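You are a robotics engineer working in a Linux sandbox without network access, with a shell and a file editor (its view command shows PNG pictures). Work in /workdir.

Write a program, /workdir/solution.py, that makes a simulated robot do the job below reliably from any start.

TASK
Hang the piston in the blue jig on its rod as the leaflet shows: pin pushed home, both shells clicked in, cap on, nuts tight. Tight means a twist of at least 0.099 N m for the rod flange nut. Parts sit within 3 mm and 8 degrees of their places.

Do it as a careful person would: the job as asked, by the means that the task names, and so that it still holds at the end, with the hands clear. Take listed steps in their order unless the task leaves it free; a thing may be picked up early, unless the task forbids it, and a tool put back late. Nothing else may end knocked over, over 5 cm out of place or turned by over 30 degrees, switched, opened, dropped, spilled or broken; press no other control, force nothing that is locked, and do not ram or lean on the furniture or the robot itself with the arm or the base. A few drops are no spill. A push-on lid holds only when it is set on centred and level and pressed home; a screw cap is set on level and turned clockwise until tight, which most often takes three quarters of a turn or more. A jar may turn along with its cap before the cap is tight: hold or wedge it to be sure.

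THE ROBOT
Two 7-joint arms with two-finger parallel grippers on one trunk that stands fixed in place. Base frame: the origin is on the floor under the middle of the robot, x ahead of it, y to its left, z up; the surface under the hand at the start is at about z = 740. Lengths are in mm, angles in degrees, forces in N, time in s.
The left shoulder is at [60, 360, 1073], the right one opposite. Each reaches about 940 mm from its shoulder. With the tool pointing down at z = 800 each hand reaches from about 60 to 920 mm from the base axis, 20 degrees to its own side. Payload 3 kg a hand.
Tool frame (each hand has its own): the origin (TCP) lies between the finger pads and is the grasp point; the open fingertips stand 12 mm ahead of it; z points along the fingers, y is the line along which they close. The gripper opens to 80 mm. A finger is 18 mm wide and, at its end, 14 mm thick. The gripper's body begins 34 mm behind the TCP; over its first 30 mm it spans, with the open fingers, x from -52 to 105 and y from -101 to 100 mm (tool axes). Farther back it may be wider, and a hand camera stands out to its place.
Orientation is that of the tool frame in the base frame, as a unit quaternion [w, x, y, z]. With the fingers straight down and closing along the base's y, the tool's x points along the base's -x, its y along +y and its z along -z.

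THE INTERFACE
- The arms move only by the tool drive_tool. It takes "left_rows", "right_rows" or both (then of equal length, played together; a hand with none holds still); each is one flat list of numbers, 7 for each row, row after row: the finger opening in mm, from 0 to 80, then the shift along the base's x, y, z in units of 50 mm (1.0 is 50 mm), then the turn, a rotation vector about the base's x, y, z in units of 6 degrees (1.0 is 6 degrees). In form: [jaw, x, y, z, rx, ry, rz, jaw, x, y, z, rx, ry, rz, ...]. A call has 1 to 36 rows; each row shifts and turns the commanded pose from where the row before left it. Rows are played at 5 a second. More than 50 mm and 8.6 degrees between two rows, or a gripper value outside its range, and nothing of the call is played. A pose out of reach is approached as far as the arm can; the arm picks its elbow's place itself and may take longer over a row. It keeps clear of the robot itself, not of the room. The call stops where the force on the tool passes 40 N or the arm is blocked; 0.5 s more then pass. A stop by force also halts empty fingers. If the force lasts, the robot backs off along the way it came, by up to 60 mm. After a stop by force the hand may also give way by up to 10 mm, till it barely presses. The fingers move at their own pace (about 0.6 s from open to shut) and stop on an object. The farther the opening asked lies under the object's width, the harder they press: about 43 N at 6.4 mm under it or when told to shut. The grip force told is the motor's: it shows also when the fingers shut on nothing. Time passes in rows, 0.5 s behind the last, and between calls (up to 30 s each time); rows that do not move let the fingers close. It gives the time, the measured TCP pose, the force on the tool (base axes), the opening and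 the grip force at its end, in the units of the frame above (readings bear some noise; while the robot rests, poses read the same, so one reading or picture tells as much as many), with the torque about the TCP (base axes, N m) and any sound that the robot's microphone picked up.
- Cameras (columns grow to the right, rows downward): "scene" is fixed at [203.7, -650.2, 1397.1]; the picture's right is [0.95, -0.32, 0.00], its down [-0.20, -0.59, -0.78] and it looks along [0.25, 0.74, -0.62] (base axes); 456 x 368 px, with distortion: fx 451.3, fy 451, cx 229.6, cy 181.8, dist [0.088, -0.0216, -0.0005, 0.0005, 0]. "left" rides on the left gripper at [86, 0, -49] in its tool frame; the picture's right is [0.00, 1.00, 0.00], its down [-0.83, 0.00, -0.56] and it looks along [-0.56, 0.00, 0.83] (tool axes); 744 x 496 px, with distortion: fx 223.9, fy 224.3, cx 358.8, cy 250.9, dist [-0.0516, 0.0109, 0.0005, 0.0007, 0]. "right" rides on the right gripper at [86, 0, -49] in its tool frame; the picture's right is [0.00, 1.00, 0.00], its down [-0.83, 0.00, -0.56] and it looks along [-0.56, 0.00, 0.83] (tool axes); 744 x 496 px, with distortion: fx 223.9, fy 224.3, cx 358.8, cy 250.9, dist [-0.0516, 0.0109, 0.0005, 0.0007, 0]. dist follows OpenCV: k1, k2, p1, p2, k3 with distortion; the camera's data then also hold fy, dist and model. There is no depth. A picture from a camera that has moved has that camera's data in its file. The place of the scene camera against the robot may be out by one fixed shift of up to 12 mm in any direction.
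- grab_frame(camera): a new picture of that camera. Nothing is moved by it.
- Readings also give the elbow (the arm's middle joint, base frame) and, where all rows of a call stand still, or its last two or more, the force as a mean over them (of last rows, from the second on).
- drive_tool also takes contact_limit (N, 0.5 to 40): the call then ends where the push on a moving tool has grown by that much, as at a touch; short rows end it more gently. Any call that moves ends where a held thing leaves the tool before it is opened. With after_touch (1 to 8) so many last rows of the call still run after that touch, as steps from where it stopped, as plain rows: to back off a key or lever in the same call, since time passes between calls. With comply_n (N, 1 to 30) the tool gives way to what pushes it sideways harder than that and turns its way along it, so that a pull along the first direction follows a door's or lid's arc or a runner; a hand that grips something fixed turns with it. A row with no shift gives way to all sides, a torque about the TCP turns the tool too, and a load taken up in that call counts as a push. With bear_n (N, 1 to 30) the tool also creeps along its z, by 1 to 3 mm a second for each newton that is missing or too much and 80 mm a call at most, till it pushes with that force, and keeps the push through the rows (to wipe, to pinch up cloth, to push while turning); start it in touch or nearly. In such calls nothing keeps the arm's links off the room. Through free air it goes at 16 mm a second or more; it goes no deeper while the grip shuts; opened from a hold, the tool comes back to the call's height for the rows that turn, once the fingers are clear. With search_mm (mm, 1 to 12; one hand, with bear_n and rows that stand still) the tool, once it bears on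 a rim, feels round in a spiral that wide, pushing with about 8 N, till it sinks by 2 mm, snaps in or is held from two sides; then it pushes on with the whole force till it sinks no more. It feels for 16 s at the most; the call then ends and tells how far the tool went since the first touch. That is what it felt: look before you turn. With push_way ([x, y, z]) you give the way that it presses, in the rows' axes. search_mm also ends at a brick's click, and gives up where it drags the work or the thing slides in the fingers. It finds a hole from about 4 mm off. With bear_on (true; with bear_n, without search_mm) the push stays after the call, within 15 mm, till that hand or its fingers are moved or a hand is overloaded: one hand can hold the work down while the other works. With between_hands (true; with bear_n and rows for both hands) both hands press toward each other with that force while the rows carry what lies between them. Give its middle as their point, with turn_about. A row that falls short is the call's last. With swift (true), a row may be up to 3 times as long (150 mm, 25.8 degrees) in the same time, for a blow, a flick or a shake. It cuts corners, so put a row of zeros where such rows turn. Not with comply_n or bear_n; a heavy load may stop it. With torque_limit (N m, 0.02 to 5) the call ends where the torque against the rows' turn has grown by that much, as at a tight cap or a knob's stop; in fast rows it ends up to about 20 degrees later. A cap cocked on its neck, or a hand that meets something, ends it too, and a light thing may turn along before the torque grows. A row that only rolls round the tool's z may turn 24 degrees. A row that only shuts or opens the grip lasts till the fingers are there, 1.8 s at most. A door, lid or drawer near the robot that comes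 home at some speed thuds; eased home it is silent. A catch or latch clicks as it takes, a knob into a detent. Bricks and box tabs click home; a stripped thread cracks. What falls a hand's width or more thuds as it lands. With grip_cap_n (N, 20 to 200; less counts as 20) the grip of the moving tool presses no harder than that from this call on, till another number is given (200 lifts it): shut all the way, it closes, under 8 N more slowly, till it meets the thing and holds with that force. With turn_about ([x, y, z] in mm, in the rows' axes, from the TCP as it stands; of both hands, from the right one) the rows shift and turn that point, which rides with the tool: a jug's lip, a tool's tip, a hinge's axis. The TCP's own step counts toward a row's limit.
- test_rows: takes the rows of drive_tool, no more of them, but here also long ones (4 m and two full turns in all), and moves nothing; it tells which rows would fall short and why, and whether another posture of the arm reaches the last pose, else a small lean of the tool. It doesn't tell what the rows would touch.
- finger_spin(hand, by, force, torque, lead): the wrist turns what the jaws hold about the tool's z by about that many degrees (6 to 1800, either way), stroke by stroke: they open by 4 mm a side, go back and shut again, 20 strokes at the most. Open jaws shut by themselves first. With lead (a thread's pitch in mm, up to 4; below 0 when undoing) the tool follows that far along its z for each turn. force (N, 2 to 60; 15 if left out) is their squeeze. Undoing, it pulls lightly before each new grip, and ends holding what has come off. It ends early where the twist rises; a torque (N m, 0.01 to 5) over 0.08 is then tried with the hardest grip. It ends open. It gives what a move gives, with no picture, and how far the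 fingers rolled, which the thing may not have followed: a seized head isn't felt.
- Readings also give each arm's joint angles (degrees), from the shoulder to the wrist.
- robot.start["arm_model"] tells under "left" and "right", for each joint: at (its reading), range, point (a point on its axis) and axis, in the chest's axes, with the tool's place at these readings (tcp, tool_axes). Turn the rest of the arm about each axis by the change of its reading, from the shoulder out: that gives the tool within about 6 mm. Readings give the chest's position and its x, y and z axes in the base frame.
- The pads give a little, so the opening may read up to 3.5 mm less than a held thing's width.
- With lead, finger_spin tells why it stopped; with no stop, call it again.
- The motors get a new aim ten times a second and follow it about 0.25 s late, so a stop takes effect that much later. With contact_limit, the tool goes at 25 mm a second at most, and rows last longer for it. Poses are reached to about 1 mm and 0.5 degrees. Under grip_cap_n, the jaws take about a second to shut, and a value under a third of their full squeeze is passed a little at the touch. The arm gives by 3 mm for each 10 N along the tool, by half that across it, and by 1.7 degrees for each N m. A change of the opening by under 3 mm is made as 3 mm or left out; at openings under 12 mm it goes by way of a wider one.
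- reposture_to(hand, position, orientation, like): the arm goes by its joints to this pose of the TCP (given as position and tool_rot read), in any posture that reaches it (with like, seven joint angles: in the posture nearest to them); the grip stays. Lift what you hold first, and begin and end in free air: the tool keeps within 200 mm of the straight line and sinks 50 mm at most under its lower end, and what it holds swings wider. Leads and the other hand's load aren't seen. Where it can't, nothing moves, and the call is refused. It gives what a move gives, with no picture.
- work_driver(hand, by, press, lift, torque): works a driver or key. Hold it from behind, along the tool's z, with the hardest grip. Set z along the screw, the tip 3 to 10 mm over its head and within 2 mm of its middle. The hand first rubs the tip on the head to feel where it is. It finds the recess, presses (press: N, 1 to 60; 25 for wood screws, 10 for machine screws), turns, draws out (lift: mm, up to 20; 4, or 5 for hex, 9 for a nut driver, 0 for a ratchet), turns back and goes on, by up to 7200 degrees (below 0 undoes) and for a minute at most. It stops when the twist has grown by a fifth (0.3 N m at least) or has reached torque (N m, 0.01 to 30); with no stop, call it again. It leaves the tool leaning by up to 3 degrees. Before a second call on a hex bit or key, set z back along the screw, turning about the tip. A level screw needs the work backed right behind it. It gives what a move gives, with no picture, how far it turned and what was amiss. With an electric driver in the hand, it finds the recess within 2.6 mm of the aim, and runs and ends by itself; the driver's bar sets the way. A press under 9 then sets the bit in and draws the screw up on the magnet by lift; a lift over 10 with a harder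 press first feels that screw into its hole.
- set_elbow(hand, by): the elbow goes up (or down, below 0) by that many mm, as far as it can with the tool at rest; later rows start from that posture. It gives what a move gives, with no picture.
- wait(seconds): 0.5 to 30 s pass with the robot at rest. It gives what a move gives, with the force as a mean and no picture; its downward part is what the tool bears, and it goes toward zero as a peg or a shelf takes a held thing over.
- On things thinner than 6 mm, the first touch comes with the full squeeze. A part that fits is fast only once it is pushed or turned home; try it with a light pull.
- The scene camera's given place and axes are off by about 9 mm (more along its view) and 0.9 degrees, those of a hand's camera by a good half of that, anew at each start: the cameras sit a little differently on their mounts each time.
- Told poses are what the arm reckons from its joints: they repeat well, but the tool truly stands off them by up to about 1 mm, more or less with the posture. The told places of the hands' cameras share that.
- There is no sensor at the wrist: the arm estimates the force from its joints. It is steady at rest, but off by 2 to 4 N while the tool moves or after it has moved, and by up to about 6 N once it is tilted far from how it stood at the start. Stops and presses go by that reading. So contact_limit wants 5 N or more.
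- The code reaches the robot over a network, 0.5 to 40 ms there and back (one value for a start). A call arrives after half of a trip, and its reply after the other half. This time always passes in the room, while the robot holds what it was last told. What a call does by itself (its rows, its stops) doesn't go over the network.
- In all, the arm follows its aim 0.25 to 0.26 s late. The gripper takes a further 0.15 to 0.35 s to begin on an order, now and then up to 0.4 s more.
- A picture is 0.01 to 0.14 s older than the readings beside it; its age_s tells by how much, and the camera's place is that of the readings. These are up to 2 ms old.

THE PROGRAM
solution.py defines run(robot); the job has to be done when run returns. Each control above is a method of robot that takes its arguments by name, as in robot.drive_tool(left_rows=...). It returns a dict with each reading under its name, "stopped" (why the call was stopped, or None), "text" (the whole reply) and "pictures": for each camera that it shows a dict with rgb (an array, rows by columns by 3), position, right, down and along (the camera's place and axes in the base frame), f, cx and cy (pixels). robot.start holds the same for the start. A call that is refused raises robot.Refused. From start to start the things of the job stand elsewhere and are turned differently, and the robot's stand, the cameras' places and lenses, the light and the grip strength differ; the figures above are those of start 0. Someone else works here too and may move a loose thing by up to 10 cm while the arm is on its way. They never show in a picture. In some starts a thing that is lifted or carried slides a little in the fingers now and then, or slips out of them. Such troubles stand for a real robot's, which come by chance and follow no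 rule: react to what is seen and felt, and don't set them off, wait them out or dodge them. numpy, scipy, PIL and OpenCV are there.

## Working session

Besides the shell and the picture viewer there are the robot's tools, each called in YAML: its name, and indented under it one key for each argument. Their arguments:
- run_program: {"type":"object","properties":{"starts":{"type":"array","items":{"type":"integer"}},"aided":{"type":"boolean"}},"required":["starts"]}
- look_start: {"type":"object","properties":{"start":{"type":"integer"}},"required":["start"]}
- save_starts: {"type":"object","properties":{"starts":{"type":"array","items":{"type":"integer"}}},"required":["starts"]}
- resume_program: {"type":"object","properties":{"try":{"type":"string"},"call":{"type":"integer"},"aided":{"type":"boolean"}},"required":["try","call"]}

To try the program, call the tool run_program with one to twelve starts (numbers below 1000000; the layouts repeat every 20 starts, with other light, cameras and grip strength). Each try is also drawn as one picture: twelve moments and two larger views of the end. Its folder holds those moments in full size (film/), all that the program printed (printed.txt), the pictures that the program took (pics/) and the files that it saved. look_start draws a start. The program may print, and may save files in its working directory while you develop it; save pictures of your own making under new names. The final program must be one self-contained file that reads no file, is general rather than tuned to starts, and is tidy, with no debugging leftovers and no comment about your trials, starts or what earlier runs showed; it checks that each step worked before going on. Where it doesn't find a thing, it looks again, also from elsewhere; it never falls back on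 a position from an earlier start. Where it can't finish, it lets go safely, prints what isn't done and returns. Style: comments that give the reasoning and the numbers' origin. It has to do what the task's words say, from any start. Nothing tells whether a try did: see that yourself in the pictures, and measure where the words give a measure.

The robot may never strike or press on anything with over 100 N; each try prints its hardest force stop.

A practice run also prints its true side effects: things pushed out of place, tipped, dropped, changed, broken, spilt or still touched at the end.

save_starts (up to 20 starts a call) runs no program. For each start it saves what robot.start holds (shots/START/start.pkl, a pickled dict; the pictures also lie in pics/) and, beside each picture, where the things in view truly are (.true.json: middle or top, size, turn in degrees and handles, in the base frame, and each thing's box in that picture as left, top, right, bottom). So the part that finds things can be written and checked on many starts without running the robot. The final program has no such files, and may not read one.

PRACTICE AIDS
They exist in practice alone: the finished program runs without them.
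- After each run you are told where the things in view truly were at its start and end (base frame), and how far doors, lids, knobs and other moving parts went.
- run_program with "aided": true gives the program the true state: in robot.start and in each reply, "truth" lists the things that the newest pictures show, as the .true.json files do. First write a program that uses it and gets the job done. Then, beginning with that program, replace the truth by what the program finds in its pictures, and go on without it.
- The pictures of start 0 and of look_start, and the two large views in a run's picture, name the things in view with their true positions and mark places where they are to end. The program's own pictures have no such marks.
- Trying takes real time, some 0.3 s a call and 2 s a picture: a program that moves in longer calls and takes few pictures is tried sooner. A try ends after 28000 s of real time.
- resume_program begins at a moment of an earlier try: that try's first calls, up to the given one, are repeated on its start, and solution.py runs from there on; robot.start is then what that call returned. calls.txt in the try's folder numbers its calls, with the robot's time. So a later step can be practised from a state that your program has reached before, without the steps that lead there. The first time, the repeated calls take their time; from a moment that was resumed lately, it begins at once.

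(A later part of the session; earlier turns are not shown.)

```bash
        """Shut fingertips 4 mm over a shell's hollow: upright, or tilted to pass under the studs.

        They meet the shell with their corners, 8.75 mm (upright) or 13.6 mm to each side.
        """
        upright = [shift(0, 0, 12.2 - 14.4) @ rz(side) @ DOWN for side in (90, -90)]
        tilted = [rz(side) @ shift(0, 0, -11.2) @ ry(135) @ TIP_EDGE @ rz(camera)
                  for side in (0, 180) for camera in (0, 180)]
        return T @ np.array(upright + tilted)

    def shell_seat(self, host, T, free):
        # The shell is let go 7.5 mm high, with the fingertips just over the joint face.
        return Seat(host, T, free, stop=7.5, enough=11.5)

    def click_in(self, shell, seat):
        placer = self.place(shell, seat)
        arm, goal = self.bear_on(f"press the {shell.name}", seat.host, self.press_tools(seat.T), 0,
                                 UP, shell.body)
        arm.heard = placer.heard if placer else ""
        for force in (12, 22, 30, 38):
            if "snap" not in arm.heard:
                arm.creep(shift(0, 0, -22) @ goal, force, step=2)
        arm.withdraw()
        if "snap" not in arm.heard:
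            shell.lose()
            raise Setback(f"the {shell.name} did not click")
        self.scene.loose.remove(shell)

    def fit_copper(self):
        rod = self.scene.fixed["rod"]
        self.click_in(self.copper, self.shell_seat(rod, BIG_END, free=66))
        rod.solid = rod.solid.joined(SHELL, BIG_END[:3, 3])

    def fit_silver(self):
        cap, hands = self.cap, self.hands

        def ready(T):
            """The cap lies bore up on the bench, with room to lay the shell in and to press it."""
            if T[2, 2] > -0.995 or T[2, 3] > self.scene.floor + CAP_HEIGHT + 2:
                return False
            room = self.scene.room(cap.body, self.silver.body)
            laying = shift(0, 0, 7.5) @ T @ rx(180) @ SHELL_KIND.grips[:4]
            options = [hands.easiest(room, tools, dict.fromkeys(hands.arms, 0), 0, 30)
                       for tools in (laying, self.press_tools(T @ rx(180)))]
            return all(option and option.cost < 4.5 for option in options)

        to_go, after = CAP_KIND.route(np.inf, home=BORE_UP)
        never = dict.fromkeys(hands.arms, np.full(len(after), np.inf))
        hands.fetch(cap, Route(to_go, never, after, ready), lambda: ready(cap.body.T))
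        self.click_in(self.silver, self.shell_seat(cap.body, rx(180), free=40))
        cap.solid = cap.body.solid = CAP.joined(shell_solid(-1))

    def fit_cap(self):
        rod = self.scene.fixed["rod"]
        self.place(self.cap, Seat(rod, BIG_END, free=STUD_LENGTH + 10, stop=-4, enough=2.5))
        self.scene.loose.remove(self.cap)
        rod.solid = rod.solid.joined(self.cap.solid, BIG_END[:3, 3])

    def fit_nut(self, nut, y):
        # The nut slips 3.5 mm over the stud's end, 7 mm over the cap, before the thread takes.
        rod = self.scene.fixed["rod"]
        T = BIG_END @ shift(0, y, CAP_HEIGHT)
        seat = Seat(rod, T, free=26, stop=3, enough=8.8)
        arm = self.bring(nut, seat)
        if arm:
            nut.body, arm.part = Body(NUT, arm.tool @ nut.body.T, SEATED, seat.at(0)), None
        else:
            height = (inv(seat.at(0)) @ nut.body.T)[2, 3]
            tools = T @ shift(0, 0, height) @ NUT_KIND.grips[NUT_KIND.final]
            arm, goal = self.bear_on("turn the nut", rod, tools, 24, UP / 2, nut.body)
            arm.creep(goal)
        grip = inv(nut.body.T) @ arm.tool
        for torque in (0.125, 0.125, 0.11, 0.105):
            stopped = arm.call("finger_spin", hand=arm.side, by=1440, torque=torque, lead=PITCH)
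            arm.aim, arm.jaw = arm.tool, arm.width
            nut.body.T = arm.tool @ inv(grip)
            if stopped:
                break
        height = (inv(seat.at(0)) @ nut.body.T)[2, 3]
        arm.set_jaw(24)
        arm.way_out = pose(UP) @ arm.aim
        arm.withdraw()
        if "torque asked for" not in stopped or height > 3:
            nut.lose()
            raise Setback(f"the {nut.name} is not tight ({stopped})")
        self.scene.loose.remove(nut)
        rod.solid = rod.solid.joined(NUT, T[:3, 3])

    def square_up(self):
        """Tightening turns the work till the rod meets the posts. Flat pads turn it back."""
        rod, jig = self.scene.fixed["rod"], self.scene.fixed["jig"]
        tools = [BIG_END @ shift(0, 0, CAP_HEIGHT + 3) @ rz(side) @ DOWN for side in (90, -90)]
        arm, goal = self.bear_on("turn the piston back", rod, tools, 40, UP)
        back = rz(-turn_of(inv(jig.T) @ rod.T)[2])
        goal = pose(goal[:3, 3], back @ goal)
        if arm.creep(goal):
            raise Setback("the fingers met the cap")
        arm.set_jaw(0)
        arm.set_jaw(40)
        arm.withdraw()
        rod.T = rod.T @ back

    def stand_back(self):
        self.hands.recover()
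        for arm in self.hands.arms:
            self.hands.park(arm)


def run(robot):
    Job(robot).run()
E
python3 - <<'E'
s=open('src/a_geom.py').read()
s=s.replace("from functools import cached_property\n","from functools import cached_property\nfrom itertools import islice, product\n")
open('src/a_geom.py','w').write(s)
s=open('src/e_kinds.py').read()
s=s.replace("LEANING = (5, 5, 5, 15, 15, 15)\n","LEANING, SEATED = (5, 5, 5, 15, 15, 15), (2, 2, 3, 3, 3, 5)\n")
s=s.replace("DOWN = ry(180) ","TIP_EDGE = shift(8.75, 0, -12.2)    # the TCP, from the tips' edge away from the camera\nDOWN = ry(180) ")
open('src/e_kinds.py','w').write(s)
s=open('src/f_scene.py').read()
s=s.replace('''        self.last = None    # the point where it was lost
''','''        self.last = None    # the point where it was lost
        self.seat = self.route = None   # where it is to go and how, once it is its turn
''')
s=s.replace('''    def expected(self, part):''','''    def take_stock(self, views):
        """Look in pictures of the whole work place for the fixtures, and for each lost part."""
        self.find_fixtures(views)
        for part in self.loose:
            if part.body is None:
                self.locate(part, views, self.beside_jig(-20, -50), (260, 360))

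    def expected(self, part):''')
s=s.replace('''        if part.kind is PIN_KIND and "board"''','''        if part.seat and part.body is None and part.last is not None:
            # One that slipped out right over its seat may have fallen into it.
            T = part.seat.at(max(part.seat.stop, 0))
            if norm((part.last - apply(T, part.solid.middle))[:2]) < 15:
                guesses.append((Body(part.solid, T, SEATED, T), 0.04))
        if part.kind is PIN_KIND and "board"''')
open('src/f_scene.py','w').write(s)
E
cat > dev/wrap.py <<'E'


# ======== dev logging (not part of the final program) ========
import pickle, time, functools, traceback
np.set_printoptions(suppress=True, precision=1, linewidth=200)
_LOG = open('log.txt', 'w'); _S = {'call': 0, 'truth': {}, 'depth': 0, 'n': 0, 't': 0}
def log(*a): print(' ' * _S['depth'] + ' '.join(str(x) for x in a), file=_LOG, flush=True)
def _p(T): return '%s' % T[:3, 3].round(1).tolist()
def _tilt(T): return 'tilt %.0f yaw %.0f' % (angle(T[:3, 2], (0, 0, -1)), np.degrees(np.arctan2(-T[1, 0], -T[0, 0])))
_NAMES = {'rod': 'connecting rod', 'cap': 'rod cap', 'pin': 'wrist pin', 'copper shell': 'copper bearing shell', 'silver shell': 'silver bearing shell', 'first nut': 'nut', 'second nut': 'nut', 'piston': 'piston'}
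def _true(name, p):
    c = [t for t in _S['truth'] if t['name'].endswith(_NAMES[name])]
    if not c: return ''
    t = min(c, key=lambda t: norm(np.array(t['centre']) - p))
    return 'TRUE-est %s tilt %s yaw %s' % ((np.array(t['centre']) - p).round(1).tolist(), t['tilt'], t['yaw'])
def _mid(b): return (b.solid.skin.min(0) + b.solid.skin.max(0)) / 2
def _wrap(cls, name, after=None, before=None):
    f = getattr(cls, name)
    @functools.wraps(f)
    def g(*a, **k):
        if before: log(before(*a, **k))
        _S['depth'] += bool(before); t = time.process_time()
        try: r = f(*a, **k)
        finally: _S['depth'] -= bool(before)
        if after:
            x = after(r, *a, **k); dt = time.process_time() - t
            if x: log(x, '(cpu %.0fs)' % dt if dt > 2 else '')
        return r
    setattr(cls, name, g)
_call = Arm.call
def _call2(self, control, **k):
    _S['call'] += 1; err = ''
    try: return _call(self, control, **k)
    except Setback as e: err = 'SETBACK ' + str(e); raise
    finally:
        r = self.readings; h = self.side
        opt = {a: b for a, b in k.items() if not a.endswith('_rows') and a not in ('hand', 'position', 'orientation', 'like', 'push_way')}
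        extra = {a: r.pop(a) for a in list(r) if not a.startswith(('left', 'right', 'chest', 'text', 'pictures', 'stopped', 'truth', 'time', 'stops so', 'arm_model'))}
        log('#%d t%.0f %s %s%s' % (_S['call'], r['time'], h[0], control[:5], opt or ''), _p(self.tool), 'w', self.width, 'F', r[h + '_wrist_force'], 'J', self.joints.round().astype(int).tolist(),
            ('like %s' % np.round(k['like']).astype(int).tolist()) if 'like' in k and np.abs(self.joints - k['like']).max() > 5 else '', (r['stopped'] or '')[:(50 if 'as much as' in (r['stopped'] or '') else 300)], extra or '', err)
Arm.call = _call2
class _Robot:
    def __init__(s, r): s.r = r; s.start = r.start; s.Refused = r.Refused
    def __getattr__(s, n): return getattr(s.r, n)
    def grab_frame(s, **k):
        x = s.r.grab_frame(**k); _S['call'] += 1; _S['truth'] = x.get('truth', []); _S['pic'] = x['pictures'][k['camera']]; return x
_look = Arm.look
def _look2(self):
    v = _look(self); _S['n'] += 1; v.n = _S['n']
    cv2.imwrite('v%03d.jpg' % v.n, _S['pic']['rgb'][:, :, ::-1], [1, 98, cv2.IMWRITE_JPEG_SAMPLING_FACTOR, cv2.IMWRITE_JPEG_SAMPLING_FACTOR_444])
    pickle.dump(dict(pic={k: x for k, x in _S['pic'].items() if k != 'rgb'}, tool=v.tool, opening=v.opening, mount=self.mount.T, side=self.side, truth=_S['truth']), open('v%03d.pkl' % v.n, 'wb'))
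    log('view', v.n); return v
Arm.look = _look2
def _dump(tag, views, bodies, scene):
    names = {id(b): n for n, b in scene.fixed.items()}; names.update({id(p.body): p.name for p in scene.loose})
    def pack(b): return (names.get(id(b), '?'), b.T, b.held, [(p.axis, p.lo, p.hi, p.loops, p.drawn, p.floor) for p in b.solid.prisms], b.solid.lines, b.prior, b.frame, b.pivot)
    pickle.dump(dict(views=[v.n for v in views], bodies=[pack(b) for b in bodies if b], others=[pack(b) for b in scene.bodies(*bodies)]), open('s%03d_%s.pkl' % (views[-1].n, tag.replace(' ', '_')), 'wb'))
def _located(r, self, part, views, centre, half):
    _dump('loc_' + part.name, views, [part.body], self)
    if not r: return 'locate %s half %s: NONE %s' % (part.name, half, _true(part.name, np.array(centre)))
    b = part.body; m = apply(b.T, _mid(b))
    return 'locate %s half %s: %s up %s score %.2f %s %s' % (part.name, half, m.round(1).tolist(), b.T[2, :3].round(2).tolist(), b.score, 'LEAN' * (b.prior[2] == 5), _true(part.name, m))
_wrap(Scene, 'locate', _located)
_wrap(Scene, 'calibrate', lambda r, s, v: 'calibrate %s jig %s piston %s %.2f %.2f mounts %s' % (r, _p(s.fixed['jig'].T), _p(s.fixed['piston'].T), s.fixed['jig'].score, s.fixed['piston'].score, [x.mount.offset() for x in (v[0], v[-1])]))
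_wrap(Scene, 'find_fixtures', lambda r, s, v: 'fixtures %s' % [(n, _p(b.T), round(b.score, 2)) for n, b in s.fixed.items() if n in ('leaflet', 'tray', 'board')])
_refit = refit
def refit(body, views, screens, nudges=()):
    b = _refit(body, views, screens, nudges); d = inv(body.T) @ b.T
    T = b.placed(views[-1]); nm = {id(PISTON): 'piston', id(ROD): 'rod', id(CAP): 'cap', id(PIN): 'pin', id(NUT): 'first nut'}.get(id(b.solid), 'rod' if len(b.solid.prisms) > 7 else 'cap' if len(b.solid.prisms) == 2 else 'copper shell')
    mid = {'rod': (0, 0, 68.5), 'piston': (0, 0, -4)}.get(nm, _mid(b)); m = apply(T, mid)
    if nm == 'copper shell': nm = min(('copper shell', 'silver shell'), key=lambda n: min([norm(np.array(t['centre']) - m) for t in _S['truth'] if t['name'].endswith(_NAMES[n])] + [999]))
    log('refit', nm, 'held' * b.held, 'score %.2f' % b.score, 'moved', (apply(b.T, b.pivot) - apply(body.T, body.pivot)).round(1).tolist(), turn_of(b.T @ inv(body.T)).round(1).tolist(), 'at', m.round(1).tolist(), _true(nm, m))
    _dump('refit_' + nm + '_held' * b.held, views, [b, body], _S['scene']); return b
for _n in ('survey', 'look_around', 'recover'): _wrap(Hands, _n, before=lambda *a, n=_n: n.upper())
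_wrap(Hands, 'pick', before=lambda s, p, o: 'PICK %s %s grip %d cost %.1f %s %s' % (p.name, o.arm.side, o.index // len(p.kind.twins), o.cost, _p(o.tool), _tilt(o.tool)))
_wrap(Hands, 'approach', before=lambda s, p, r: 'APPROACH %s to_go %s' % (p.name, r.to_go))
_wrap(Hands, 'put_down', before=lambda s, a: 'PUT DOWN %s' % a.part.name)
_wrap(Hands, 'plan_drop', lambda r, *a: 'drop cost %.1f at %s tool %s up %s' % (r[0].cost, _p(r[1]), _tilt(r[0].tool), r[2].T[2, :3].round(2).tolist()))
_wrap(Hands, 'choose', lambda r, s, p, *a: 'CHOSE to %s: %s #%d cost %.1f %s %s' % (p, r.arm.side, r.index, r.cost, _p(r.tool), _tilt(r.tool)))
_wrap(Hands, 'hop', lambda r, s, a, g, q: None if r else 'HOP FAILED to %s %s' % (_p(g), _tilt(g)))
for _n in ('look_over', 'fit_rod', 'fit_pin', 'fit_copper', 'fit_silver', 'fit_cap', 'fit_nut', 'square_up', 'stand_back'): _wrap(Job, _n, before=lambda *a, n=_n: '=== ' + n)
_print = print
def print(*a, **k):
    _print(*a, **k)
    if 'file' not in k: log('PRINT', *a)
def run(robot):
    job = Job(_Robot(robot)); _S['scene'] = job.scene; t = time.process_time()
    if STEPS: job.steps = job.steps[:STEPS] + job.steps[-1:]
    try: job.run()
    except Exception: print(traceback.format_exc()[-700:])
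    print('calls %d views %d time %.0f cpu %.0f' % (_S['call'], _S['n'], job.hands.arms[0].readings['time'], time.process_time() - t))
STEPS = 0
E
cat > dev/mk.sh <<'E'
#!/bin/bash
# mk.sh [python lines to append]   -> dev build;  mk.sh final -> clean build
cd /workdir
if [ "$1" = final ]; then cat src/*.py > solution.py; else cat src/*.py dev/wrap.py > solution.py; printf "$1\n" >> solution.py; fi
python3 -c "import py_compile; py_compile.compile('solution.py',doraise=True)" && python3 -m pyflakes solution.py 2>/dev/null | head
E
dev/mk.sh "TRIES=3"; python3 -c "
import os; os.chdir('/tmp'); exec(open('/workdir/solution.py').read()); print('ok')"
```

```text
ok
```

```bash
cd /workdir && ls && wc -l src/*.py dev/wrap.py && cat dev/mk.sh && cat dev/wrap.py
```

```text
__pycache__
dev
pics
runs
shots
solution.py
src
start0
   260 src/a_geom.py
   112 src/b_models.py
   140 src/c_kin.py
   328 src/d_vision.py
   145 src/e_kinds.py
   163 src/f_scene.py
   125 src/g_arm.py
   356 src/h_hands.py
   328 src/i_job.py
    92 dev/wrap.py
  2049 total
#!/bin/bash
# mk.sh [python lines to append]   -> dev build;  mk.sh final -> clean build
cd /workdir
if [ "$1" = final ]; then cat src/*.py > solution.py; else cat src/*.py dev/wrap.py > solution.py; printf "$1\n" >> solution.py; fi
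python3 -c "import py_compile; py_compile.compile('solution.py',doraise=True)" && python3 -m pyflakes solution.py 2>/dev/null | head


# ======== dev logging (not part of the final program) ========
import pickle, time, functools, traceback
np.set_printoptions(suppress=True, precision=1, linewidth=200)
_LOG = open('log.txt', 'w'); _S = {'call': 0, 'truth': {}, 'depth': 0, 'n': 0, 't': 0}
def log(*a): print(' ' * _S['depth'] + ' '.join(str(x) for x in a), file=_LOG, flush=True)
def _p(T): return '%s' % T[:3, 3].round(1).tolist()
def _tilt(T): return 'tilt %.0f yaw %.0f' % (angle(T[:3, 2], (0, 0, -1)), np.degrees(np.arctan2(-T[1, 0], -T[0, 0])))
_NAMES = {'rod': 'connecting rod', 'cap': 'rod cap', 'pin': 'wrist pin', 'copper shell': 'copper bearing shell', 'silver shell': 'silver bearing shell', 'first nut': 'nut', 'second nut': 'nut', 'piston': 'piston'}
def _true(name, p):
    c = [t for t in _S['truth'] if t['name'].endswith(_NAMES[name])]
    if not c: return ''
    t = min(c, key=lambda t: norm(np.array(t['centre']) - p))
    return 'TRUE-est %s tilt %s yaw %s' % ((np.array(t['centre']) - p).round(1).tolist(), t['tilt'], t['yaw'])
def _mid(b): return (b.solid.skin.min(0) + b.solid.skin.max(0)) / 2
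def _wrap(cls, name, after=None, before=None):
    f = getattr(cls, name)
    @functools.wraps(f)
    def g(*a, **k):
        if before: log(before(*a, **k))
        _S['depth'] += bool(before); t = time.process_time()
        try: r = f(*a, **k)
        finally: _S['depth'] -= bool(before)
        if after:
            x = after(r, *a, **k); dt = time.process_time() - t
            if x: log(x, '(cpu %.0fs)' % dt if dt > 2 else '')
        return r
    setattr(cls, name, g)
_call = Arm.call
def _call2(self, control, **k):
    _S['call'] += 1; err = ''
    try: return _call(self, control, **k)
    except Setback as e: err = 'SETBACK ' + str(e); raise
    finally:
        r = self.readings; h = self.side
        opt = {a: b for a, b in k.items() if not a.endswith('_rows') and a not in ('hand', 'position', 'orientation', 'like', 'push_way')}
        extra = {a: r.pop(a) for a in list(r) if not a.startswith(('left', 'right', 'chest', 'text', 'pictures', 'stopped', 'truth', 'time', 'stops so', 'arm_model'))}
        log('#%d t%.0f %s %s%s' % (_S['call'], r['time'], h[0], control[:5], opt or ''), _p(self.tool), 'w', self.width, 'F', r[h + '_wrist_force'], 'J', self.joints.round().astype(int).tolist(),
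            ('like %s' % np.round(k['like']).astype(int).tolist()) if 'like' in k and np.abs(self.joints - k['like']).max() > 5 else '', (r['stopped'] or '')[:(50 if 'as much as' in (r['stopped'] or '') else 300)], extra or '', err)
Arm.call = _call2
class _Robot:
    def __init__(s, r): s.r = r; s.start = r.start; s.Refused = r.Refused
    def __getattr__(s, n): return getattr(s.r, n)
    def grab_frame(s, **k):
        x = s.r.grab_frame(**k); _S['call'] += 1; _S['truth'] = x.get('truth', []); _S['pic'] = x['pictures'][k['camera']]; return x
_look = Arm.look
def _look2(self):
    v = _look(self); _S['n'] += 1; v.n = _S['n']
    cv2.imwrite('v%03d.jpg' % v.n, _S['pic']['rgb'][:, :, ::-1], [1, 98, cv2.IMWRITE_JPEG_SAMPLING_FACTOR, cv2.IMWRITE_JPEG_SAMPLING_FACTOR_444])
    pickle.dump(dict(pic={k: x for k, x in _S['pic'].items() if k != 'rgb'}, tool=v.tool, opening=v.opening, mount=self.mount.T, side=self.side, truth=_S['truth']), open('v%03d.pkl' % v.n, 'wb'))
    log('view', v.n); return v
Arm.look = _look2
def _dump(tag, views, bodies, scene):
    names = {id(b): n for n, b in scene.fixed.items()}; names.update({id(p.body): p.name for p in scene.loose})
    def pack(b): return (names.get(id(b), '?'), b.T, b.held, [(p.axis, p.lo, p.hi, p.loops, p.drawn, p.floor) for p in b.solid.prisms], b.solid.lines, b.prior, b.frame, b.pivot)
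    pickle.dump(dict(views=[v.n for v in views], bodies=[pack(b) for b in bodies if b], others=[pack(b) for b in scene.bodies(*bodies)]), open('s%03d_%s.pkl' % (views[-1].n, tag.replace(' ', '_')), 'wb'))
def _located(r, self, part, views, centre, half):
    _dump('loc_' + part.name, views, [part.body], self)
    if not r: return 'locate %s half %s: NONE %s' % (part.name, half, _true(part.name, np.array(centre)))
    b = part.body; m = apply(b.T, _mid(b))
    return 'locate %s half %s: %s up %s score %.2f %s %s' % (part.name, half, m.round(1).tolist(), b.T[2, :3].round(2).tolist(), b.score, 'LEAN' * (b.prior[2] == 5), _true(part.name, m))
_wrap(Scene, 'locate', _located)
_wrap(Scene, 'calibrate', lambda r, s, v: 'calibrate %s jig %s piston %s %.2f %.2f mounts %s' % (r, _p(s.fixed['jig'].T), _p(s.fixed['piston'].T), s.fixed['jig'].score, s.fixed['piston'].score, [x.mount.offset() for x in (v[0], v[-1])]))
_wrap(Scene, 'find_fixtures', lambda r, s, v: 'fixtures %s' % [(n, _p(b.T), round(b.score, 2)) for n, b in s.fixed.items() if n in ('leaflet', 'tray', 'board')])
_refit = refit
def refit(body, views, screens, nudges=()):
    b = _refit(body, views, screens, nudges); d = inv(body.T) @ b.T
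    T = b.placed(views[-1]); nm = {id(PISTON): 'piston', id(ROD): 'rod', id(CAP): 'cap', id(PIN): 'pin', id(NUT): 'first nut'}.get(id(b.solid), 'rod' if len(b.solid.prisms) > 7 else 'cap' if len(b.solid.prisms) == 2 else 'copper shell')
    mid = {'rod': (0, 0, 68.5), 'piston': (0, 0, -4)}.get(nm, _mid(b)); m = apply(T, mid)
    if nm == 'copper shell': nm = min(('copper shell', 'silver shell'), key=lambda n: min([norm(np.array(t['centre']) - m) for t in _S['truth'] if t['name'].endswith(_NAMES[n])] + [999]))
    log('refit', nm, 'held' * b.held, 'score %.2f' % b.score, 'moved', (apply(b.T, b.pivot) - apply(body.T, body.pivot)).round(1).tolist(), turn_of(b.T @ inv(body.T)).round(1).tolist(), 'at', m.round(1).tolist(), _true(nm, m))
    _dump('refit_' + nm + '_held' * b.held, views, [b, body], _S['scene']); return b
for _n in ('survey', 'look_around', 'recover'): _wrap(Hands, _n, before=lambda *a, n=_n: n.upper())
_wrap(Hands, 'pick', before=lambda s, p, o: 'PICK %s %s grip %d cost %.1f %s %s' % (p.name, o.arm.side, o.index // len(p.kind.twins), o.cost, _p(o.tool), _tilt(o.tool)))
_wrap(Hands, 'approach', before=lambda s, p, r: 'APPROACH %s to_go %s' % (p.name, r.to_go))
_wrap(Hands, 'put_down', before=lambda s, a: 'PUT DOWN %s' % a.part.name)
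_wrap(Hands, 'plan_drop', lambda r, *a: 'drop cost %.1f at %s tool %s up %s' % (r[0].cost, _p(r[1]), _tilt(r[0].tool), r[2].T[2, :3].round(2).tolist()))
_wrap(Hands, 'choose', lambda r, s, p, *a: 'CHOSE to %s: %s #%d cost %.1f %s %s' % (p, r.arm.side, r.index, r.cost, _p(r.tool), _tilt(r.tool)))
_wrap(Hands, 'hop', lambda r, s, a, g, q: None if r else 'HOP FAILED to %s %s' % (_p(g), _tilt(g)))
for _n in ('look_over', 'fit_rod', 'fit_pin', 'fit_copper', 'fit_silver', 'fit_cap', 'fit_nut', 'square_up', 'stand_back'): _wrap(Job, _n, before=lambda *a, n=_n: '=== ' + n)
_print = print
def print(*a, **k):
    _print(*a, **k)
    if 'file' not in k: log('PRINT', *a)
def run(robot):
    job = Job(_Robot(robot)); _S['scene'] = job.scene; t = time.process_time()
    if STEPS: job.steps = job.steps[:STEPS] + job.steps[-1:]
    try: job.run()
    except Exception: print(traceback.format_exc()[-700:])
    print('calls %d views %d time %.0f cpu %.0f' % (_S['call'], _S['n'], job.hands.arms[0].readings['time'], time.process_time() - t))
STEPS = 0
```

```bash
cd /workdir && cat src/a_geom.py src/b_models.py src/c_kin.py
```

```text
"""Hang the piston that stands in the blue jig on its connecting rod.

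The leaflet's order: rod into the piston, pin in from the robot's side, copper shell into the
rod, silver shell into the cap, cap onto the studs, two flange nuts.

Everything is found with the hand cameras, by matching the edges of small solid models. A part
that does not lie in a way from which it can be fitted, as at the start or after a slip, is
turned over on the bench till it does. Lengths are in mm, angles in degrees, forces in N.
"""

from collections import namedtuple
from functools import cached_property
from itertools import islice, product

import cv2
import numpy as np
from scipy import ndimage
from scipy.spatial import cKDTree
from scipy.spatial.transform import Rotation

# ---------------------------------------------------------------------------------------------
# Poses, as 4 x 4 matrices
# ---------------------------------------------------------------------------------------------


def turn(vector):
    return Rotation.from_rotvec(np.radians(np.asarray(vector, float))).as_matrix()


def turn_of(T):
    return np.degrees(Rotation.from_matrix(T[..., :3, :3]).as_rotvec())


def pose(p=(0, 0, 0), R=np.eye(3)):
    T = np.eye(4)
    T[:3, :3], T[:3, 3] = R[:3, :3], p
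    return T


def shift(x, y, z):
    return pose((x, y, z))


def rx(a):
    return pose(R=turn((a, 0, 0)))


def ry(a):
    return pose(R=turn((0, a, 0)))


def rz(a):
    return pose(R=turn((0, 0, a)))


def squared(M):
    """The rotation nearest to a matrix of rounded axes."""
    u, _, v = np.linalg.svd(np.asarray(M, float))
    return u @ v


inv = np.linalg.inv


def apply(T, P):
    return np.asarray(P, float) @ T[:3, :3].T + T[:3, 3]


def apply_all(Ts, P):
    """The points P under each of the poses Ts."""
    return P @ Ts[:, :3, :3].transpose(0, 2, 1) + Ts[:, None, :3, 3]


def norm(v):
    return np.linalg.norm(v, axis=-1)


def unit(v):
    return np.asarray(v, float) / np.maximum(norm(v), 1e-9)[..., None]


def angle(u, v):
    return float(np.degrees(np.arccos(np.clip(unit(u) @ unit(v), -1, 1))))


def gap(A, B):
    """Distance and angle between two poses."""
    return float(norm(A[:3, 3] - B[:3, 3])), float(norm(turn_of(inv(A) @ B)))


def between(A, B, step=12.0, swing=5.0):
    """Poses along the straight, evenly turning way from A to B, without A."""
    distance, turned = gap(A, B)
    count = int(np.ceil(max(distance / step, turned / swing, 1)))
    d, w = B[:3, 3] - A[:3, 3], turn_of(B @ inv(A))
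    return np.array([pose(A[:3, 3] + s * d, turn(s * w) @ A[:3, :3])
                     for s in np.arange(1, count + 1) / count])


# ---------------------------------------------------------------------------------------------
# Solids: unions of prisms, with their edges, their skin and an exact test of what they hide
# ---------------------------------------------------------------------------------------------


def arc(r, a0, a1, n, centre=(0, 0)):
    a = np.radians(np.linspace(a0, a1, n))
    return np.c_[r * np.cos(a), r * np.sin(a)] + centre


def circle(r, centre=(0, 0), n=24):
    return arc(r, 0, 360, n + 1, centre)[:-1]


def rect(u0, u1, v0, v1):
    return np.array([[u0, v0], [u1, v0], [u1, v1], [u0, v1]], float)


def mirrored(half):
    """A closed outline from its half at u >= 0."""
    half = np.asarray(half, float)
    other = half[::-1] * (-1, 1)
    return np.vstack([half, other[np.abs(other[:, 0]) > 1e-6]])


def spaced(lo, hi, step):
    """Numbers from lo to hi, both included, at most step apart."""
    return np.linspace(lo, hi, int(np.ceil(norm(np.atleast_1d(hi - lo)) / step)) + 1)


class Prism:
    """Closed flat loops (an outline, then holes) drawn along one axis from lo to hi.

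    The loops' coordinates are (y, z) along x, (x, z) along y and (x, y) along z. A prism that
    is not drawn has no edges to match; it still hides things and is in the way. A floor is one
    on which parts may lie.
    """

    def __init__(self, axis, lo, hi, *loops, drawn=True, floor=False):
        self.axis, self.lo, self.hi, self.loops = axis, lo, hi, loops
        self.drawn, self.floor = drawn, floor
        self.plane = [i for i in range(3) if i != axis]
        self.a = np.vstack(loops).astype(float)
        self.b = np.vstack([np.roll(loop, -1, 0) for loop in loops]).astype(float)
        self.before = np.vstack([np.roll(loop, 1, 0) for loop in loops]).astype(float)

    def lift(self, flat, level):
        P = np.empty((len(flat), 3))
        P[:, self.plane], P[:, self.axis] = flat, level
        return P

    def moved(self, d):
        return Prism(self.axis, self.lo + d[self.axis], self.hi + d[self.axis],
                     *[loop + d[self.plane] for loop in self.loops], drawn=self.drawn)

    def faces(self):
        """The corners of the two end faces, and of all the side faces."""
        lo, hi = (self.lift(self.a, level) for level in (self.lo, self.hi))
        sides = np.stack([lo, self.lift(self.b, self.lo), self.lift(self.b, self.hi), hi], 1)
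        return np.stack([lo, hi])[:, :len(self.loops[0])], sides

    def edges(self):
        """Ends of all edges, and the normals of the two faces at a smooth one (else zeros)."""
        n1, n2 = (unit(d[:, ::-1] * (1, -1)) for d in (self.a - self.before, self.b - self.a))
        smooth = ((n1 * n2).sum(1) > np.cos(np.radians(24)))[:, None]
        none = np.zeros((2 * len(self.a), 3))
        lo, hi = self.lift(self.a, self.lo), self.lift(self.a, self.hi)
        return (np.vstack([lo, hi, lo]),
                np.vstack([self.lift(self.b, self.lo), self.lift(self.b, self.hi), hi]),
                np.vstack([none, self.lift(n1 * smooth, 0)]),
                np.vstack([none, self.lift(n2 * smooth, 0)]))

    def skin(self, step):
        """Points about step apart all over the prism."""
        rim = np.vstack([spaced(a, b, step)[:-1] for a, b in zip(self.a, self.b)])
        grid = np.meshgrid(*[spaced(u.min(), u.max(), step) for u in self.a.T])
        grid = np.stack(grid, -1).reshape(-1, 2)
        face = grid[self.contains(grid)]
        return np.vstack([self.lift(rim, level) for level in spaced(self.lo, self.hi, step)]
                         + [self.lift(face, level) for level in (self.lo, self.hi)])

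    def contains(self, flat):
        a, b = self.a, self.b
        u, v = flat[:, :1], flat[:, 1:]
        spans = (a[:, 1] > v) != (b[:, 1] > v)
        at = a[:, 0] + (v - a[:, 1]) * (b[:, 0] - a[:, 0]) / (b[:, 1] - a[:, 1] + 1e-12)
        return (spans & (at > u)).sum(1) % 2 == 1

    def blocks(self, P, eye):
        """Which of the straight lines from the points P to the eye pass through the prism."""
        d = eye - P
        d = np.where(np.abs(d) < 1e-9, 1e-9, d)
        box = [self.lift(self.a.min(0)[None], self.lo), self.lift(self.a.max(0)[None], self.hi)]
        ta, tb = (box[0] - P) / d, (box[1] - P) / d
        t0 = np.maximum(np.minimum(ta, tb).max(1) - 1e-6, 0)
        t1 = np.minimum(np.maximum(ta, tb).min(1) + 1e-6, 1)
        out = t0 < t1
        i = np.flatnonzero(out)
        if len(i):
            s = (P[i] + d[i] * t0[i, None])[:, self.plane]
            r = (d[i] * (t1 - t0)[i, None])[:, self.plane]
            e, w = self.b - self.a, self.a - s[:, None]
            det = r[:, :1] * e[:, 1] - r[:, 1:] * e[:, 0] + 1e-15
            on_ray = (w[..., 0] * e[:, 1] - w[..., 1] * e[:, 0]) / det
            on_edge = (w[..., 0] * r[:, 1:] - w[..., 1] * r[:, :1]) / det
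            crosses = (on_ray > 0) & (on_ray < 1) & (on_edge >= 0) & (on_edge <= 1)
            out[i] = crosses.any(1) | self.contains(s)
        return out


class Solid:
    """Prisms, and perhaps bare lines (pairs of ends) that are matched besides their edges."""

    def __init__(self, *prisms, lines=(), grain=5.0):
        self.prisms, self.grain = prisms, grain
        self.lines = np.array(lines, float).reshape(-1, 2, 3)
        a, b = self.lines.transpose(1, 0, 2)
        parts = [p.edges() for p in prisms if p.drawn] + [(a, b, 0 * a, 0 * a)]
        self.a, self.b, self.n1, self.n2 = (np.vstack(x) for x in zip(*parts))

    @cached_property
    def skin(self):
        return np.vstack([p.skin(self.grain) for p in self.prisms])

    @cached_property
    def middle(self):
        return (self.a.min(0) + self.a.max(0)) / 2

    def joined(self, other, d=(0, 0, 0)):
        """This solid with another one, whose origin comes to lie at d."""
        d = np.array(d, float)
        return Solid(*self.prisms, *[p.moved(d) for p in other.prisms], grain=self.grain,
                     lines=np.vstack([self.lines, other.lines + d]))

    def grounded(self, T):
        """The pose with T's turn in which the solid stands on z = 0, its middle over the origin."""
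        x, y, _ = apply(T, self.middle)
        return shift(-x, -y, -apply(T, self.skin)[:, 2].min()) @ T

    def hides(self, P, eye):
        """P and the eye in the solid's own frame; a point on its surface does not hide itself."""
        P = P + 0.5 * unit(eye - P)
        out = np.zeros(len(P), bool)
        for prism in self.prisms:
            i = np.flatnonzero(~out)
            out[i] = prism.blocks(P[i], eye)
        return out

    def outline(self, eye, step, phase=0.5):
        """Points step apart on the edges that are seen from the eye, and the edges' directions."""
        view = eye - self.a
        shown = (self.n1 * view).sum(1) * (self.n2 * view).sum(1) <= 0
        length = norm(self.b - self.a) * shown
        ends = np.cumsum(length)
        s = np.arange(step * phase, ends[-1], step)
        i = np.searchsorted(ends, s)
        along = unit(self.b[i] - self.a[i])
        P = self.b[i] - along * (ends[i] - s)[:, None]
        # An edge that points at the eye is only a dot in the picture.
        keep = ~self.hides(P, eye) & (np.abs((along * unit(eye - P)).sum(1)) < 0.96)
        return P[keep], along[keep]


# ---------------------------------------------------------------------------------------------
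# The things of the job. Their sizes were measured in close pictures from several sides.
# In each part's frame x runs along its bore and z points up as it is fitted.
# ---------------------------------------------------------------------------------------------

BORE_HEIGHT = 43.0      # the piston's pin bore over the bench
ROD_LENGTH = 112.0      # small end to big end, centre to centre
SADDLE = 22.5           # radius of the big end's bore, and of the shells' backs
LINING = 20.4           # a shell's inner radius
STUD_Y, STUD_LENGTH = 30.0, 38.5
CAP_HEIGHT, NUT_HEIGHT, PIN_LENGTH = 28.0, 12.0, 56.0
BOSS_FACE = 30.0        # from the piston's axis to the outer faces of its bosses


def jig_solid():
    """Origin on the bench under the piston's axis."""
    post = np.array([[39.7, 10], [49, 10], [49, 151.8], [43, 151.8], [39.7, 147.7]])
    bolts = [Prism(2, 10, 13, circle(5, (x, y), 8), drawn=False)
             for x in (-45, 45) for y in (-55, 55)]
    return Solid(Prism(2, 1.5, 10, rect(-55.1, 55.1, -65.1, 65.1), floor=True),
                 Prism(0, -8, 8, post), Prism(0, -8, 8, post * (-1, 1)),
                 Prism(2, 10, 18, circle(38.3, n=20), drawn=False), *bolts, grain=7)


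def piston_solid():
    """Crown down; origin in the middle of the pin bore."""
    boss = np.vstack([arc(14.3, 0, 180, 11), [[-16, -15], [16, -15]]]), circle(9.2, n=20)
    skirt = np.vstack([arc(36, 44.3, 135.7, 9), arc(32.3, 135.7, 44.3, 9)])
    webs = [Prism(2, -15, 14, rect(x - 1.5, x + 1.5, y - 6, y + 6), drawn=False)
            for x in (-23.5, 23.5) for y in (-20, 20)]
    return Solid(Prism(0, 12, BOSS_FACE, *boss), Prism(0, -BOSS_FACE, -12, *boss),
                 Prism(2, -15, 23, skirt), Prism(2, -15, 23, -skirt),
                 Prism(2, -31, -14.5, circle(36, n=20), drawn=False), *webs, grain=7)


def rod_solid():
    """Origin in the small end."""
    top = ROD_LENGTH
    fork = mirrored(np.vstack([arc(SADDLE, -90, 0, 7, (0, top)), [
        [38.5, top], [38.5, top - 20], [21.3, top - 26.7], [11.3, top - 42]]]))
    flange = np.array([[11.3, top - 42], [8.1, 11], [5.6, 12.3], [8.8, top - 42]])
    web = mirrored([[10, top - 42], [7, 11.5]])
    studs = [Prism(2, top, top + STUD_LENGTH - 1, circle(3.8, (0, y), 16))
             for y in (-STUD_Y, STUD_Y)]
    return Solid(Prism(0, -11, 11, fork), Prism(0, -10.7, 10.7, circle(13.5), circle(9.3)),
                 Prism(0, -7, 7, flange), Prism(0, -7, 7, flange * (-1, 1)),
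                 Prism(0, -2, 2, web, drawn=False), *studs, grain=7)


def cap_solid():
    """Origin in the middle of its joint face."""
    side = mirrored(np.vstack([arc(SADDLE, 90, 0, 7), [[38.5, 0], [38.5, CAP_HEIGHT]]]))
    rims = [np.c_[circle(4.7, (0, y), 16), np.full(16, z)]
            for y in (-STUD_Y, STUD_Y) for z in (0, CAP_HEIGHT)]
    return Solid(Prism(0, -11, 11, side), grain=6,
                 lines=np.vstack([np.stack([rim, np.roll(rim, 1, 0)], 1) for rim in rims]))


def board_solid():
    """Origin on the bench under its middle; two V cradles at its -y end, pin rails at +y."""
    wedge = np.array([[4, 8], [26, 8], [26, 22]])
    cradles = [Prism(0, x - 5, x + 5, wedge * (s, 1) + (-35, 0))
               for x in (-22, 22) for s in (-1, 1)]
    rails = [Prism(2, 8, 11, rect(-15, 15, y - 1, y + 1), drawn=False, floor=True)
             for y in (33, 47)]
    return Solid(Prism(2, 0.5, 8, rect(-40, 40, -75, 75), floor=True), *cradles, *rails, grain=7)


def leaflet_solid():
    """Origin on the bench under its foot. Its rim and the frame printed in it are matched."""
    rim = np.array([[151, -210, 265], [0, -210, 3], [0, 210, 3], [151, 210, 265]])
    printed = np.array([[139, -203, 244], [3.5, -203, 9], [3.5, 203, 9], [139, 203, 244]])
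    stand = Prism(1, -209, 209, np.array([[1, 0], [190, 0], [160, 265], [153, 265]]), drawn=False)
    return Solid(stand, grain=20,
                 lines=np.vstack([np.stack([c[:-1], c[1:]], 1) for c in (rim, printed)]))


def shell_solid(side):
    """Origin on its axis, hollow side up (side 1) or down. Its ends stop 2 degrees short."""
    wall = np.vstack([arc(SADDLE - 0.1, -178, -2, 13), arc(LINING, -2, -178, 13)])
    return Solid(Prism(0, -9, 9, wall * side))


JIG, PISTON, ROD, CAP = jig_solid(), piston_solid(), rod_solid(), cap_solid()
BOARD, LEAFLET, SHELL = board_solid(), leaflet_solid(), shell_solid(1)
PIN_ON_BOARD = shift(0, 40, 17)
TRAY = Solid(Prism(2, 0, 30, rect(-55, 55, -60, 60), rect(-52, 52, -57, 57)), grain=10)
# The next work place along the bench, seen from the jig: another leaflet and another jig.
NEIGHBOUR = Solid(Prism(2, 0, 270, rect(200, 420, -800, -405), drawn=False),
                  Prism(2, 0, 140, rect(-100, 200, -700, -530), drawn=False), grain=30)
PIN = Solid(Prism(0, -27.7, 27.7, circle(8.9), circle(5.3)), grain=7)
# A nut's origin is in the middle of its flange's face; the flats that face y are 13 mm apart.
NUT = Solid(Prism(2, 1.5, NUT_HEIGHT, circle(7.4, n=6), circle(3.7, n=16)),
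            Prism(2, 0, 1.5, circle(7.6, n=16), circle(3.7, n=16)), grain=6)


def hand_solid(opening):
    """The fingers and the front of the gripper in the tool frame, as things that hide others."""
    finger = np.array([[-0.5, 10], [14.5, 10], [15, -7], [26.5, -22], [26.5, -34], [8.5, -34],
                       [8.5, -20], [14, -19], [7, -7], [-0.5, -7]]) + (opening / 2, 0)
    return Solid(*[Prism(0, -9.5, 9.5, finger * (s, 1), drawn=False) for s in (-1, 1)],
                 Prism(2, -60, -33, rect(-25, 25, -104, 104), drawn=False))


def pad_solid(opening):
    """The sharp borders of the dark finger pads, in the tool frame."""
    heel, toe, back = (8.75, 9.35, -5.25), (4.85, 11.65, 12.2), (-8.75, 8.45, -6.15)
    lines = np.array([(heel, toe), (heel, back), (toe, (4.85, 1, 12.2)),
                      (back, (-8.75, 1, -6.15))]) + (0, opening / 2, 0)
    return Solid(lines=np.vstack([lines, lines * (1, -1, 1)]))

# ---------------------------------------------------------------------------------------------
# Arm kinematics, from the arm model that the robot gives at the start
# ---------------------------------------------------------------------------------------------


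class Chain:
    """Forward and inverse kinematics of one arm, for many postures at once."""

    def __init__(self, model, chest):
        self.at = np.array(model["at"], float)
        self.lo, self.hi = np.array(model["range"], float).T
        self.points = apply(chest, model["point"])
        self.axes = unit(np.array(model["axis"], float)) @ chest[:3, :3].T
        self.tool = chest @ pose(model["tcp"], squared(np.array(model["tool_axes"]).T))
        self.cross = np.cross(np.eye(3), self.axes[:, None])

    def forward(self, q):
        """Tool poses, and each joint's point and axis, for postures q (n x 7)."""
        a = np.radians(q - self.at)[:, :, None, None]
        turns = np.eye(3) + np.sin(a) * self.cross + (1 - np.cos(a)) * (self.cross @ self.cross)
        R, p = np.tile(np.eye(3), (len(q), 1, 1)), np.zeros((len(q), 3))
        points, axes = np.empty((2, len(q), 7, 3))
        for j in range(7):
            points[:, j], axes[:, j] = R @ self.points[j] + p, R @ self.axes[j]
            R = R @ turns[:, j]
            p = points[:, j] - R @ self.points[j]
        T = np.tile(np.eye(4), (len(q), 1, 1))
        T[:, :3, :3], T[:, :3, 3] = R @ self.tool[:3, :3], R @ self.tool[:3, 3] + p
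        return T, points, axes

    def strain(self, q):
        """How awkward postures are, and its slope: joints near their ends, a straight wrist."""
        u = (2 * q - self.lo - self.hi) / (self.hi - self.lo)
        straight = np.exp(-(q[:, 5] / 20) ** 2)
        cost = (u ** 8).sum(1) * 2 + 0.4 * (u[:, [0, 2, 4]] ** 2).sum(1) + straight
        slope = 16 * u ** 7
        slope[:, [0, 2, 4]] += 0.8 * u[:, [0, 2, 4]]
        slope *= 2 / (self.hi - self.lo)
        slope[:, 5] -= straight * q[:, 5] / 200
        return cost, slope

    def inverse(self, goals, q, rounds=45, ease=True):
        """Postures for the tool poses, from the seeds q, and which of them get there."""
        q = np.array(q, float)
        for k in range(rounds + 1):
            T, points, axes = self.forward(q)
            spin = Rotation.from_matrix(goals[:, :3, :3] @ T[:, :3, :3].transpose(0, 2, 1))
            # 300 mm of shift weigh as much as one radian: about the length of a link.
            miss = np.c_[(goals[:, :3, 3] - T[:, :3, 3]) / 300, spin.as_rotvec()]
            if k == rounds:
                return q, norm(miss) < 0.004
            Jt = np.concatenate([np.cross(axes, T[:, None, :3, 3] - points) / 300, axes], 2)
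            J = Jt.transpose(0, 2, 1)
            free = np.zeros_like(q)
            if ease and k < rounds - 6:
                free = np.clip(-25 * self.strain(q)[1], -0.15, 0.15)
            rest = miss[..., None] - J @ free[..., None]
            step = (Jt @ np.linalg.solve(J @ Jt + 0.002 * np.eye(6), rest))[..., 0] + free
            step /= np.maximum(1, np.abs(step).max(1, keepdims=True) / 0.4)
            q = np.clip(q + np.degrees(step), self.lo + 5, self.hi - 5)

    def reach(self, goals):
        """The easiest posture for each tool pose, and its strain (inf where none gets there)."""
        # The elbow upright or swung either way, and the last joint in either half of its range.
        seeds = np.array([[j1, 10, j3, 120, j5, 50, j7] for j7 in (-130, 30)
                          for j1, j3, j5 in ((15, 0, 0), (50, -40, 50), (-20, 50, -50))], float)
        q, there = self.inverse(np.repeat(goals, len(seeds), 0), np.tile(seeds, (len(goals), 1)))
        cost = np.where(there, self.strain(q)[0], np.inf)
        best = np.arange(len(goals)) * len(seeds) + cost.reshape(-1, len(seeds)).argmin(1)
        return q[best], cost[best]

    def balls(self, q):
        """Centres and radii of balls that cover the forearm and the wrist."""
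        T, points, axes = self.forward(q)
        elbow, wrist, tcp, back = points[:, 3], points[:, 4], T[:, :3, 3], -T[:, :3, 2]
        centres = [wrist + s * (elbow - wrist) for s in (0, 0.2, 0.4, 0.7, 1)]
        centres += [wrist + d * axes[:, 5] for d in (-70, 70)]
        centres += [tcp + d * back for d in (125, 170, 215)]
        return np.stack(centres, 1), np.array([62] * 5 + [55] * 2 + [52] * 3)


# ---------------------------------------------------------------------------------------------
# Room for the hand
# ---------------------------------------------------------------------------------------------

# The half of the hand at y >= 0 as boxes in the tool frame: a finger in three pieces (y from its
# pad), the gripper's body, the box on its back and the camera on its stalk.
HAND_LO = np.array([[-9, 0, -6], [-9.5, 6, -15], [-10.5, 9, -34],
                    [-25, 0, -100], [-52, 0, -80], [25, 0, -70]])
HAND_HI = np.array([[9, 14.4, 12.2], [9.5, 21, -6], [10.5, 26, -15],
                    [25, 104, -34], [-25, 18, -42], [107, 25, -35]])
IS_FINGER = np.array([1, 1, 1, 0, 0, 0])
SPARE = 4.5 * (1 - IS_FINGER)       # the body is measured less well than the fingers
FAR = 40.0                          # clearances are not told apart beyond this


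def hand_boxes(count, shut, opened):
    """The hand's boxes with the fingers anywhere between two openings, for `count` poses."""
    lo, hi = (np.tile(corner, (count, 1, 1)) for corner in (HAND_LO, HAND_HI))
    lo[..., 1] += np.outer(np.broadcast_to(shut, count) / 2, IS_FINGER)
    hi[..., 1] += np.outer(np.broadcast_to(opened, count) / 2, IS_FINGER)
    return lo, hi


def hand_height(tools, opened):
    """The z of the hand's lowest point at each tool pose."""
    lo, hi = hand_boxes(len(tools), 0, opened)
    up = tools[:, None, 2, :3].copy()
    up[..., 1] = -np.abs(up[..., 1])
    return (tools[:, None, 2, 3] + np.minimum(up * lo, up * hi).sum(2) - SPARE).min(1)


class Room:
    """What is in the way at one moment: a cloud of points, and all that is under a floor."""

    def __init__(self, floor, bodies):
        self.floor = floor
        self.points = np.vstack([apply(b.T, b.solid.skin) for b in bodies] + [[0, 0, -1000]])
        self.tree = cKDTree(self.points)

    def for_hand(self, tools, shut, opened, swept=0.0):
        """The hand's distance from the points at each pose, and over `swept` mm back along z."""
        lo, hi = hand_boxes(len(tools), shut, opened)
        lo[..., 2] -= swept
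        clear = np.full(len(tools), FAR)
        for i, tool in enumerate(tools):
            centre = apply(tool, (10, 0, -50 - swept / 2))
            near = self.tree.query_ball_point(centre, 125 + FAR + swept / 2)
            if near:
                P = (self.points[near] - tool[:3, 3]) @ tool[:3, :3]
                P[:, 1] = np.abs(P[:, 1])
                out = np.maximum(np.maximum(lo[i, :, None] - P, P - hi[i, :, None]), 0)
                clear[i] = min(FAR, (np.sqrt((out * out).sum(2).min(1)) - SPARE).min())
        return clear

    def for_balls(self, centres, radii=0.0):
        """Clearance of each set of balls (or points) from the points and the floor."""
        distance = self.tree.query(centres, distance_upper_bound=FAR + np.max(radii))[0]
        return np.minimum((np.minimum(distance, centres[..., 2] - self.floor) - radii).min(-1), FAR)
```

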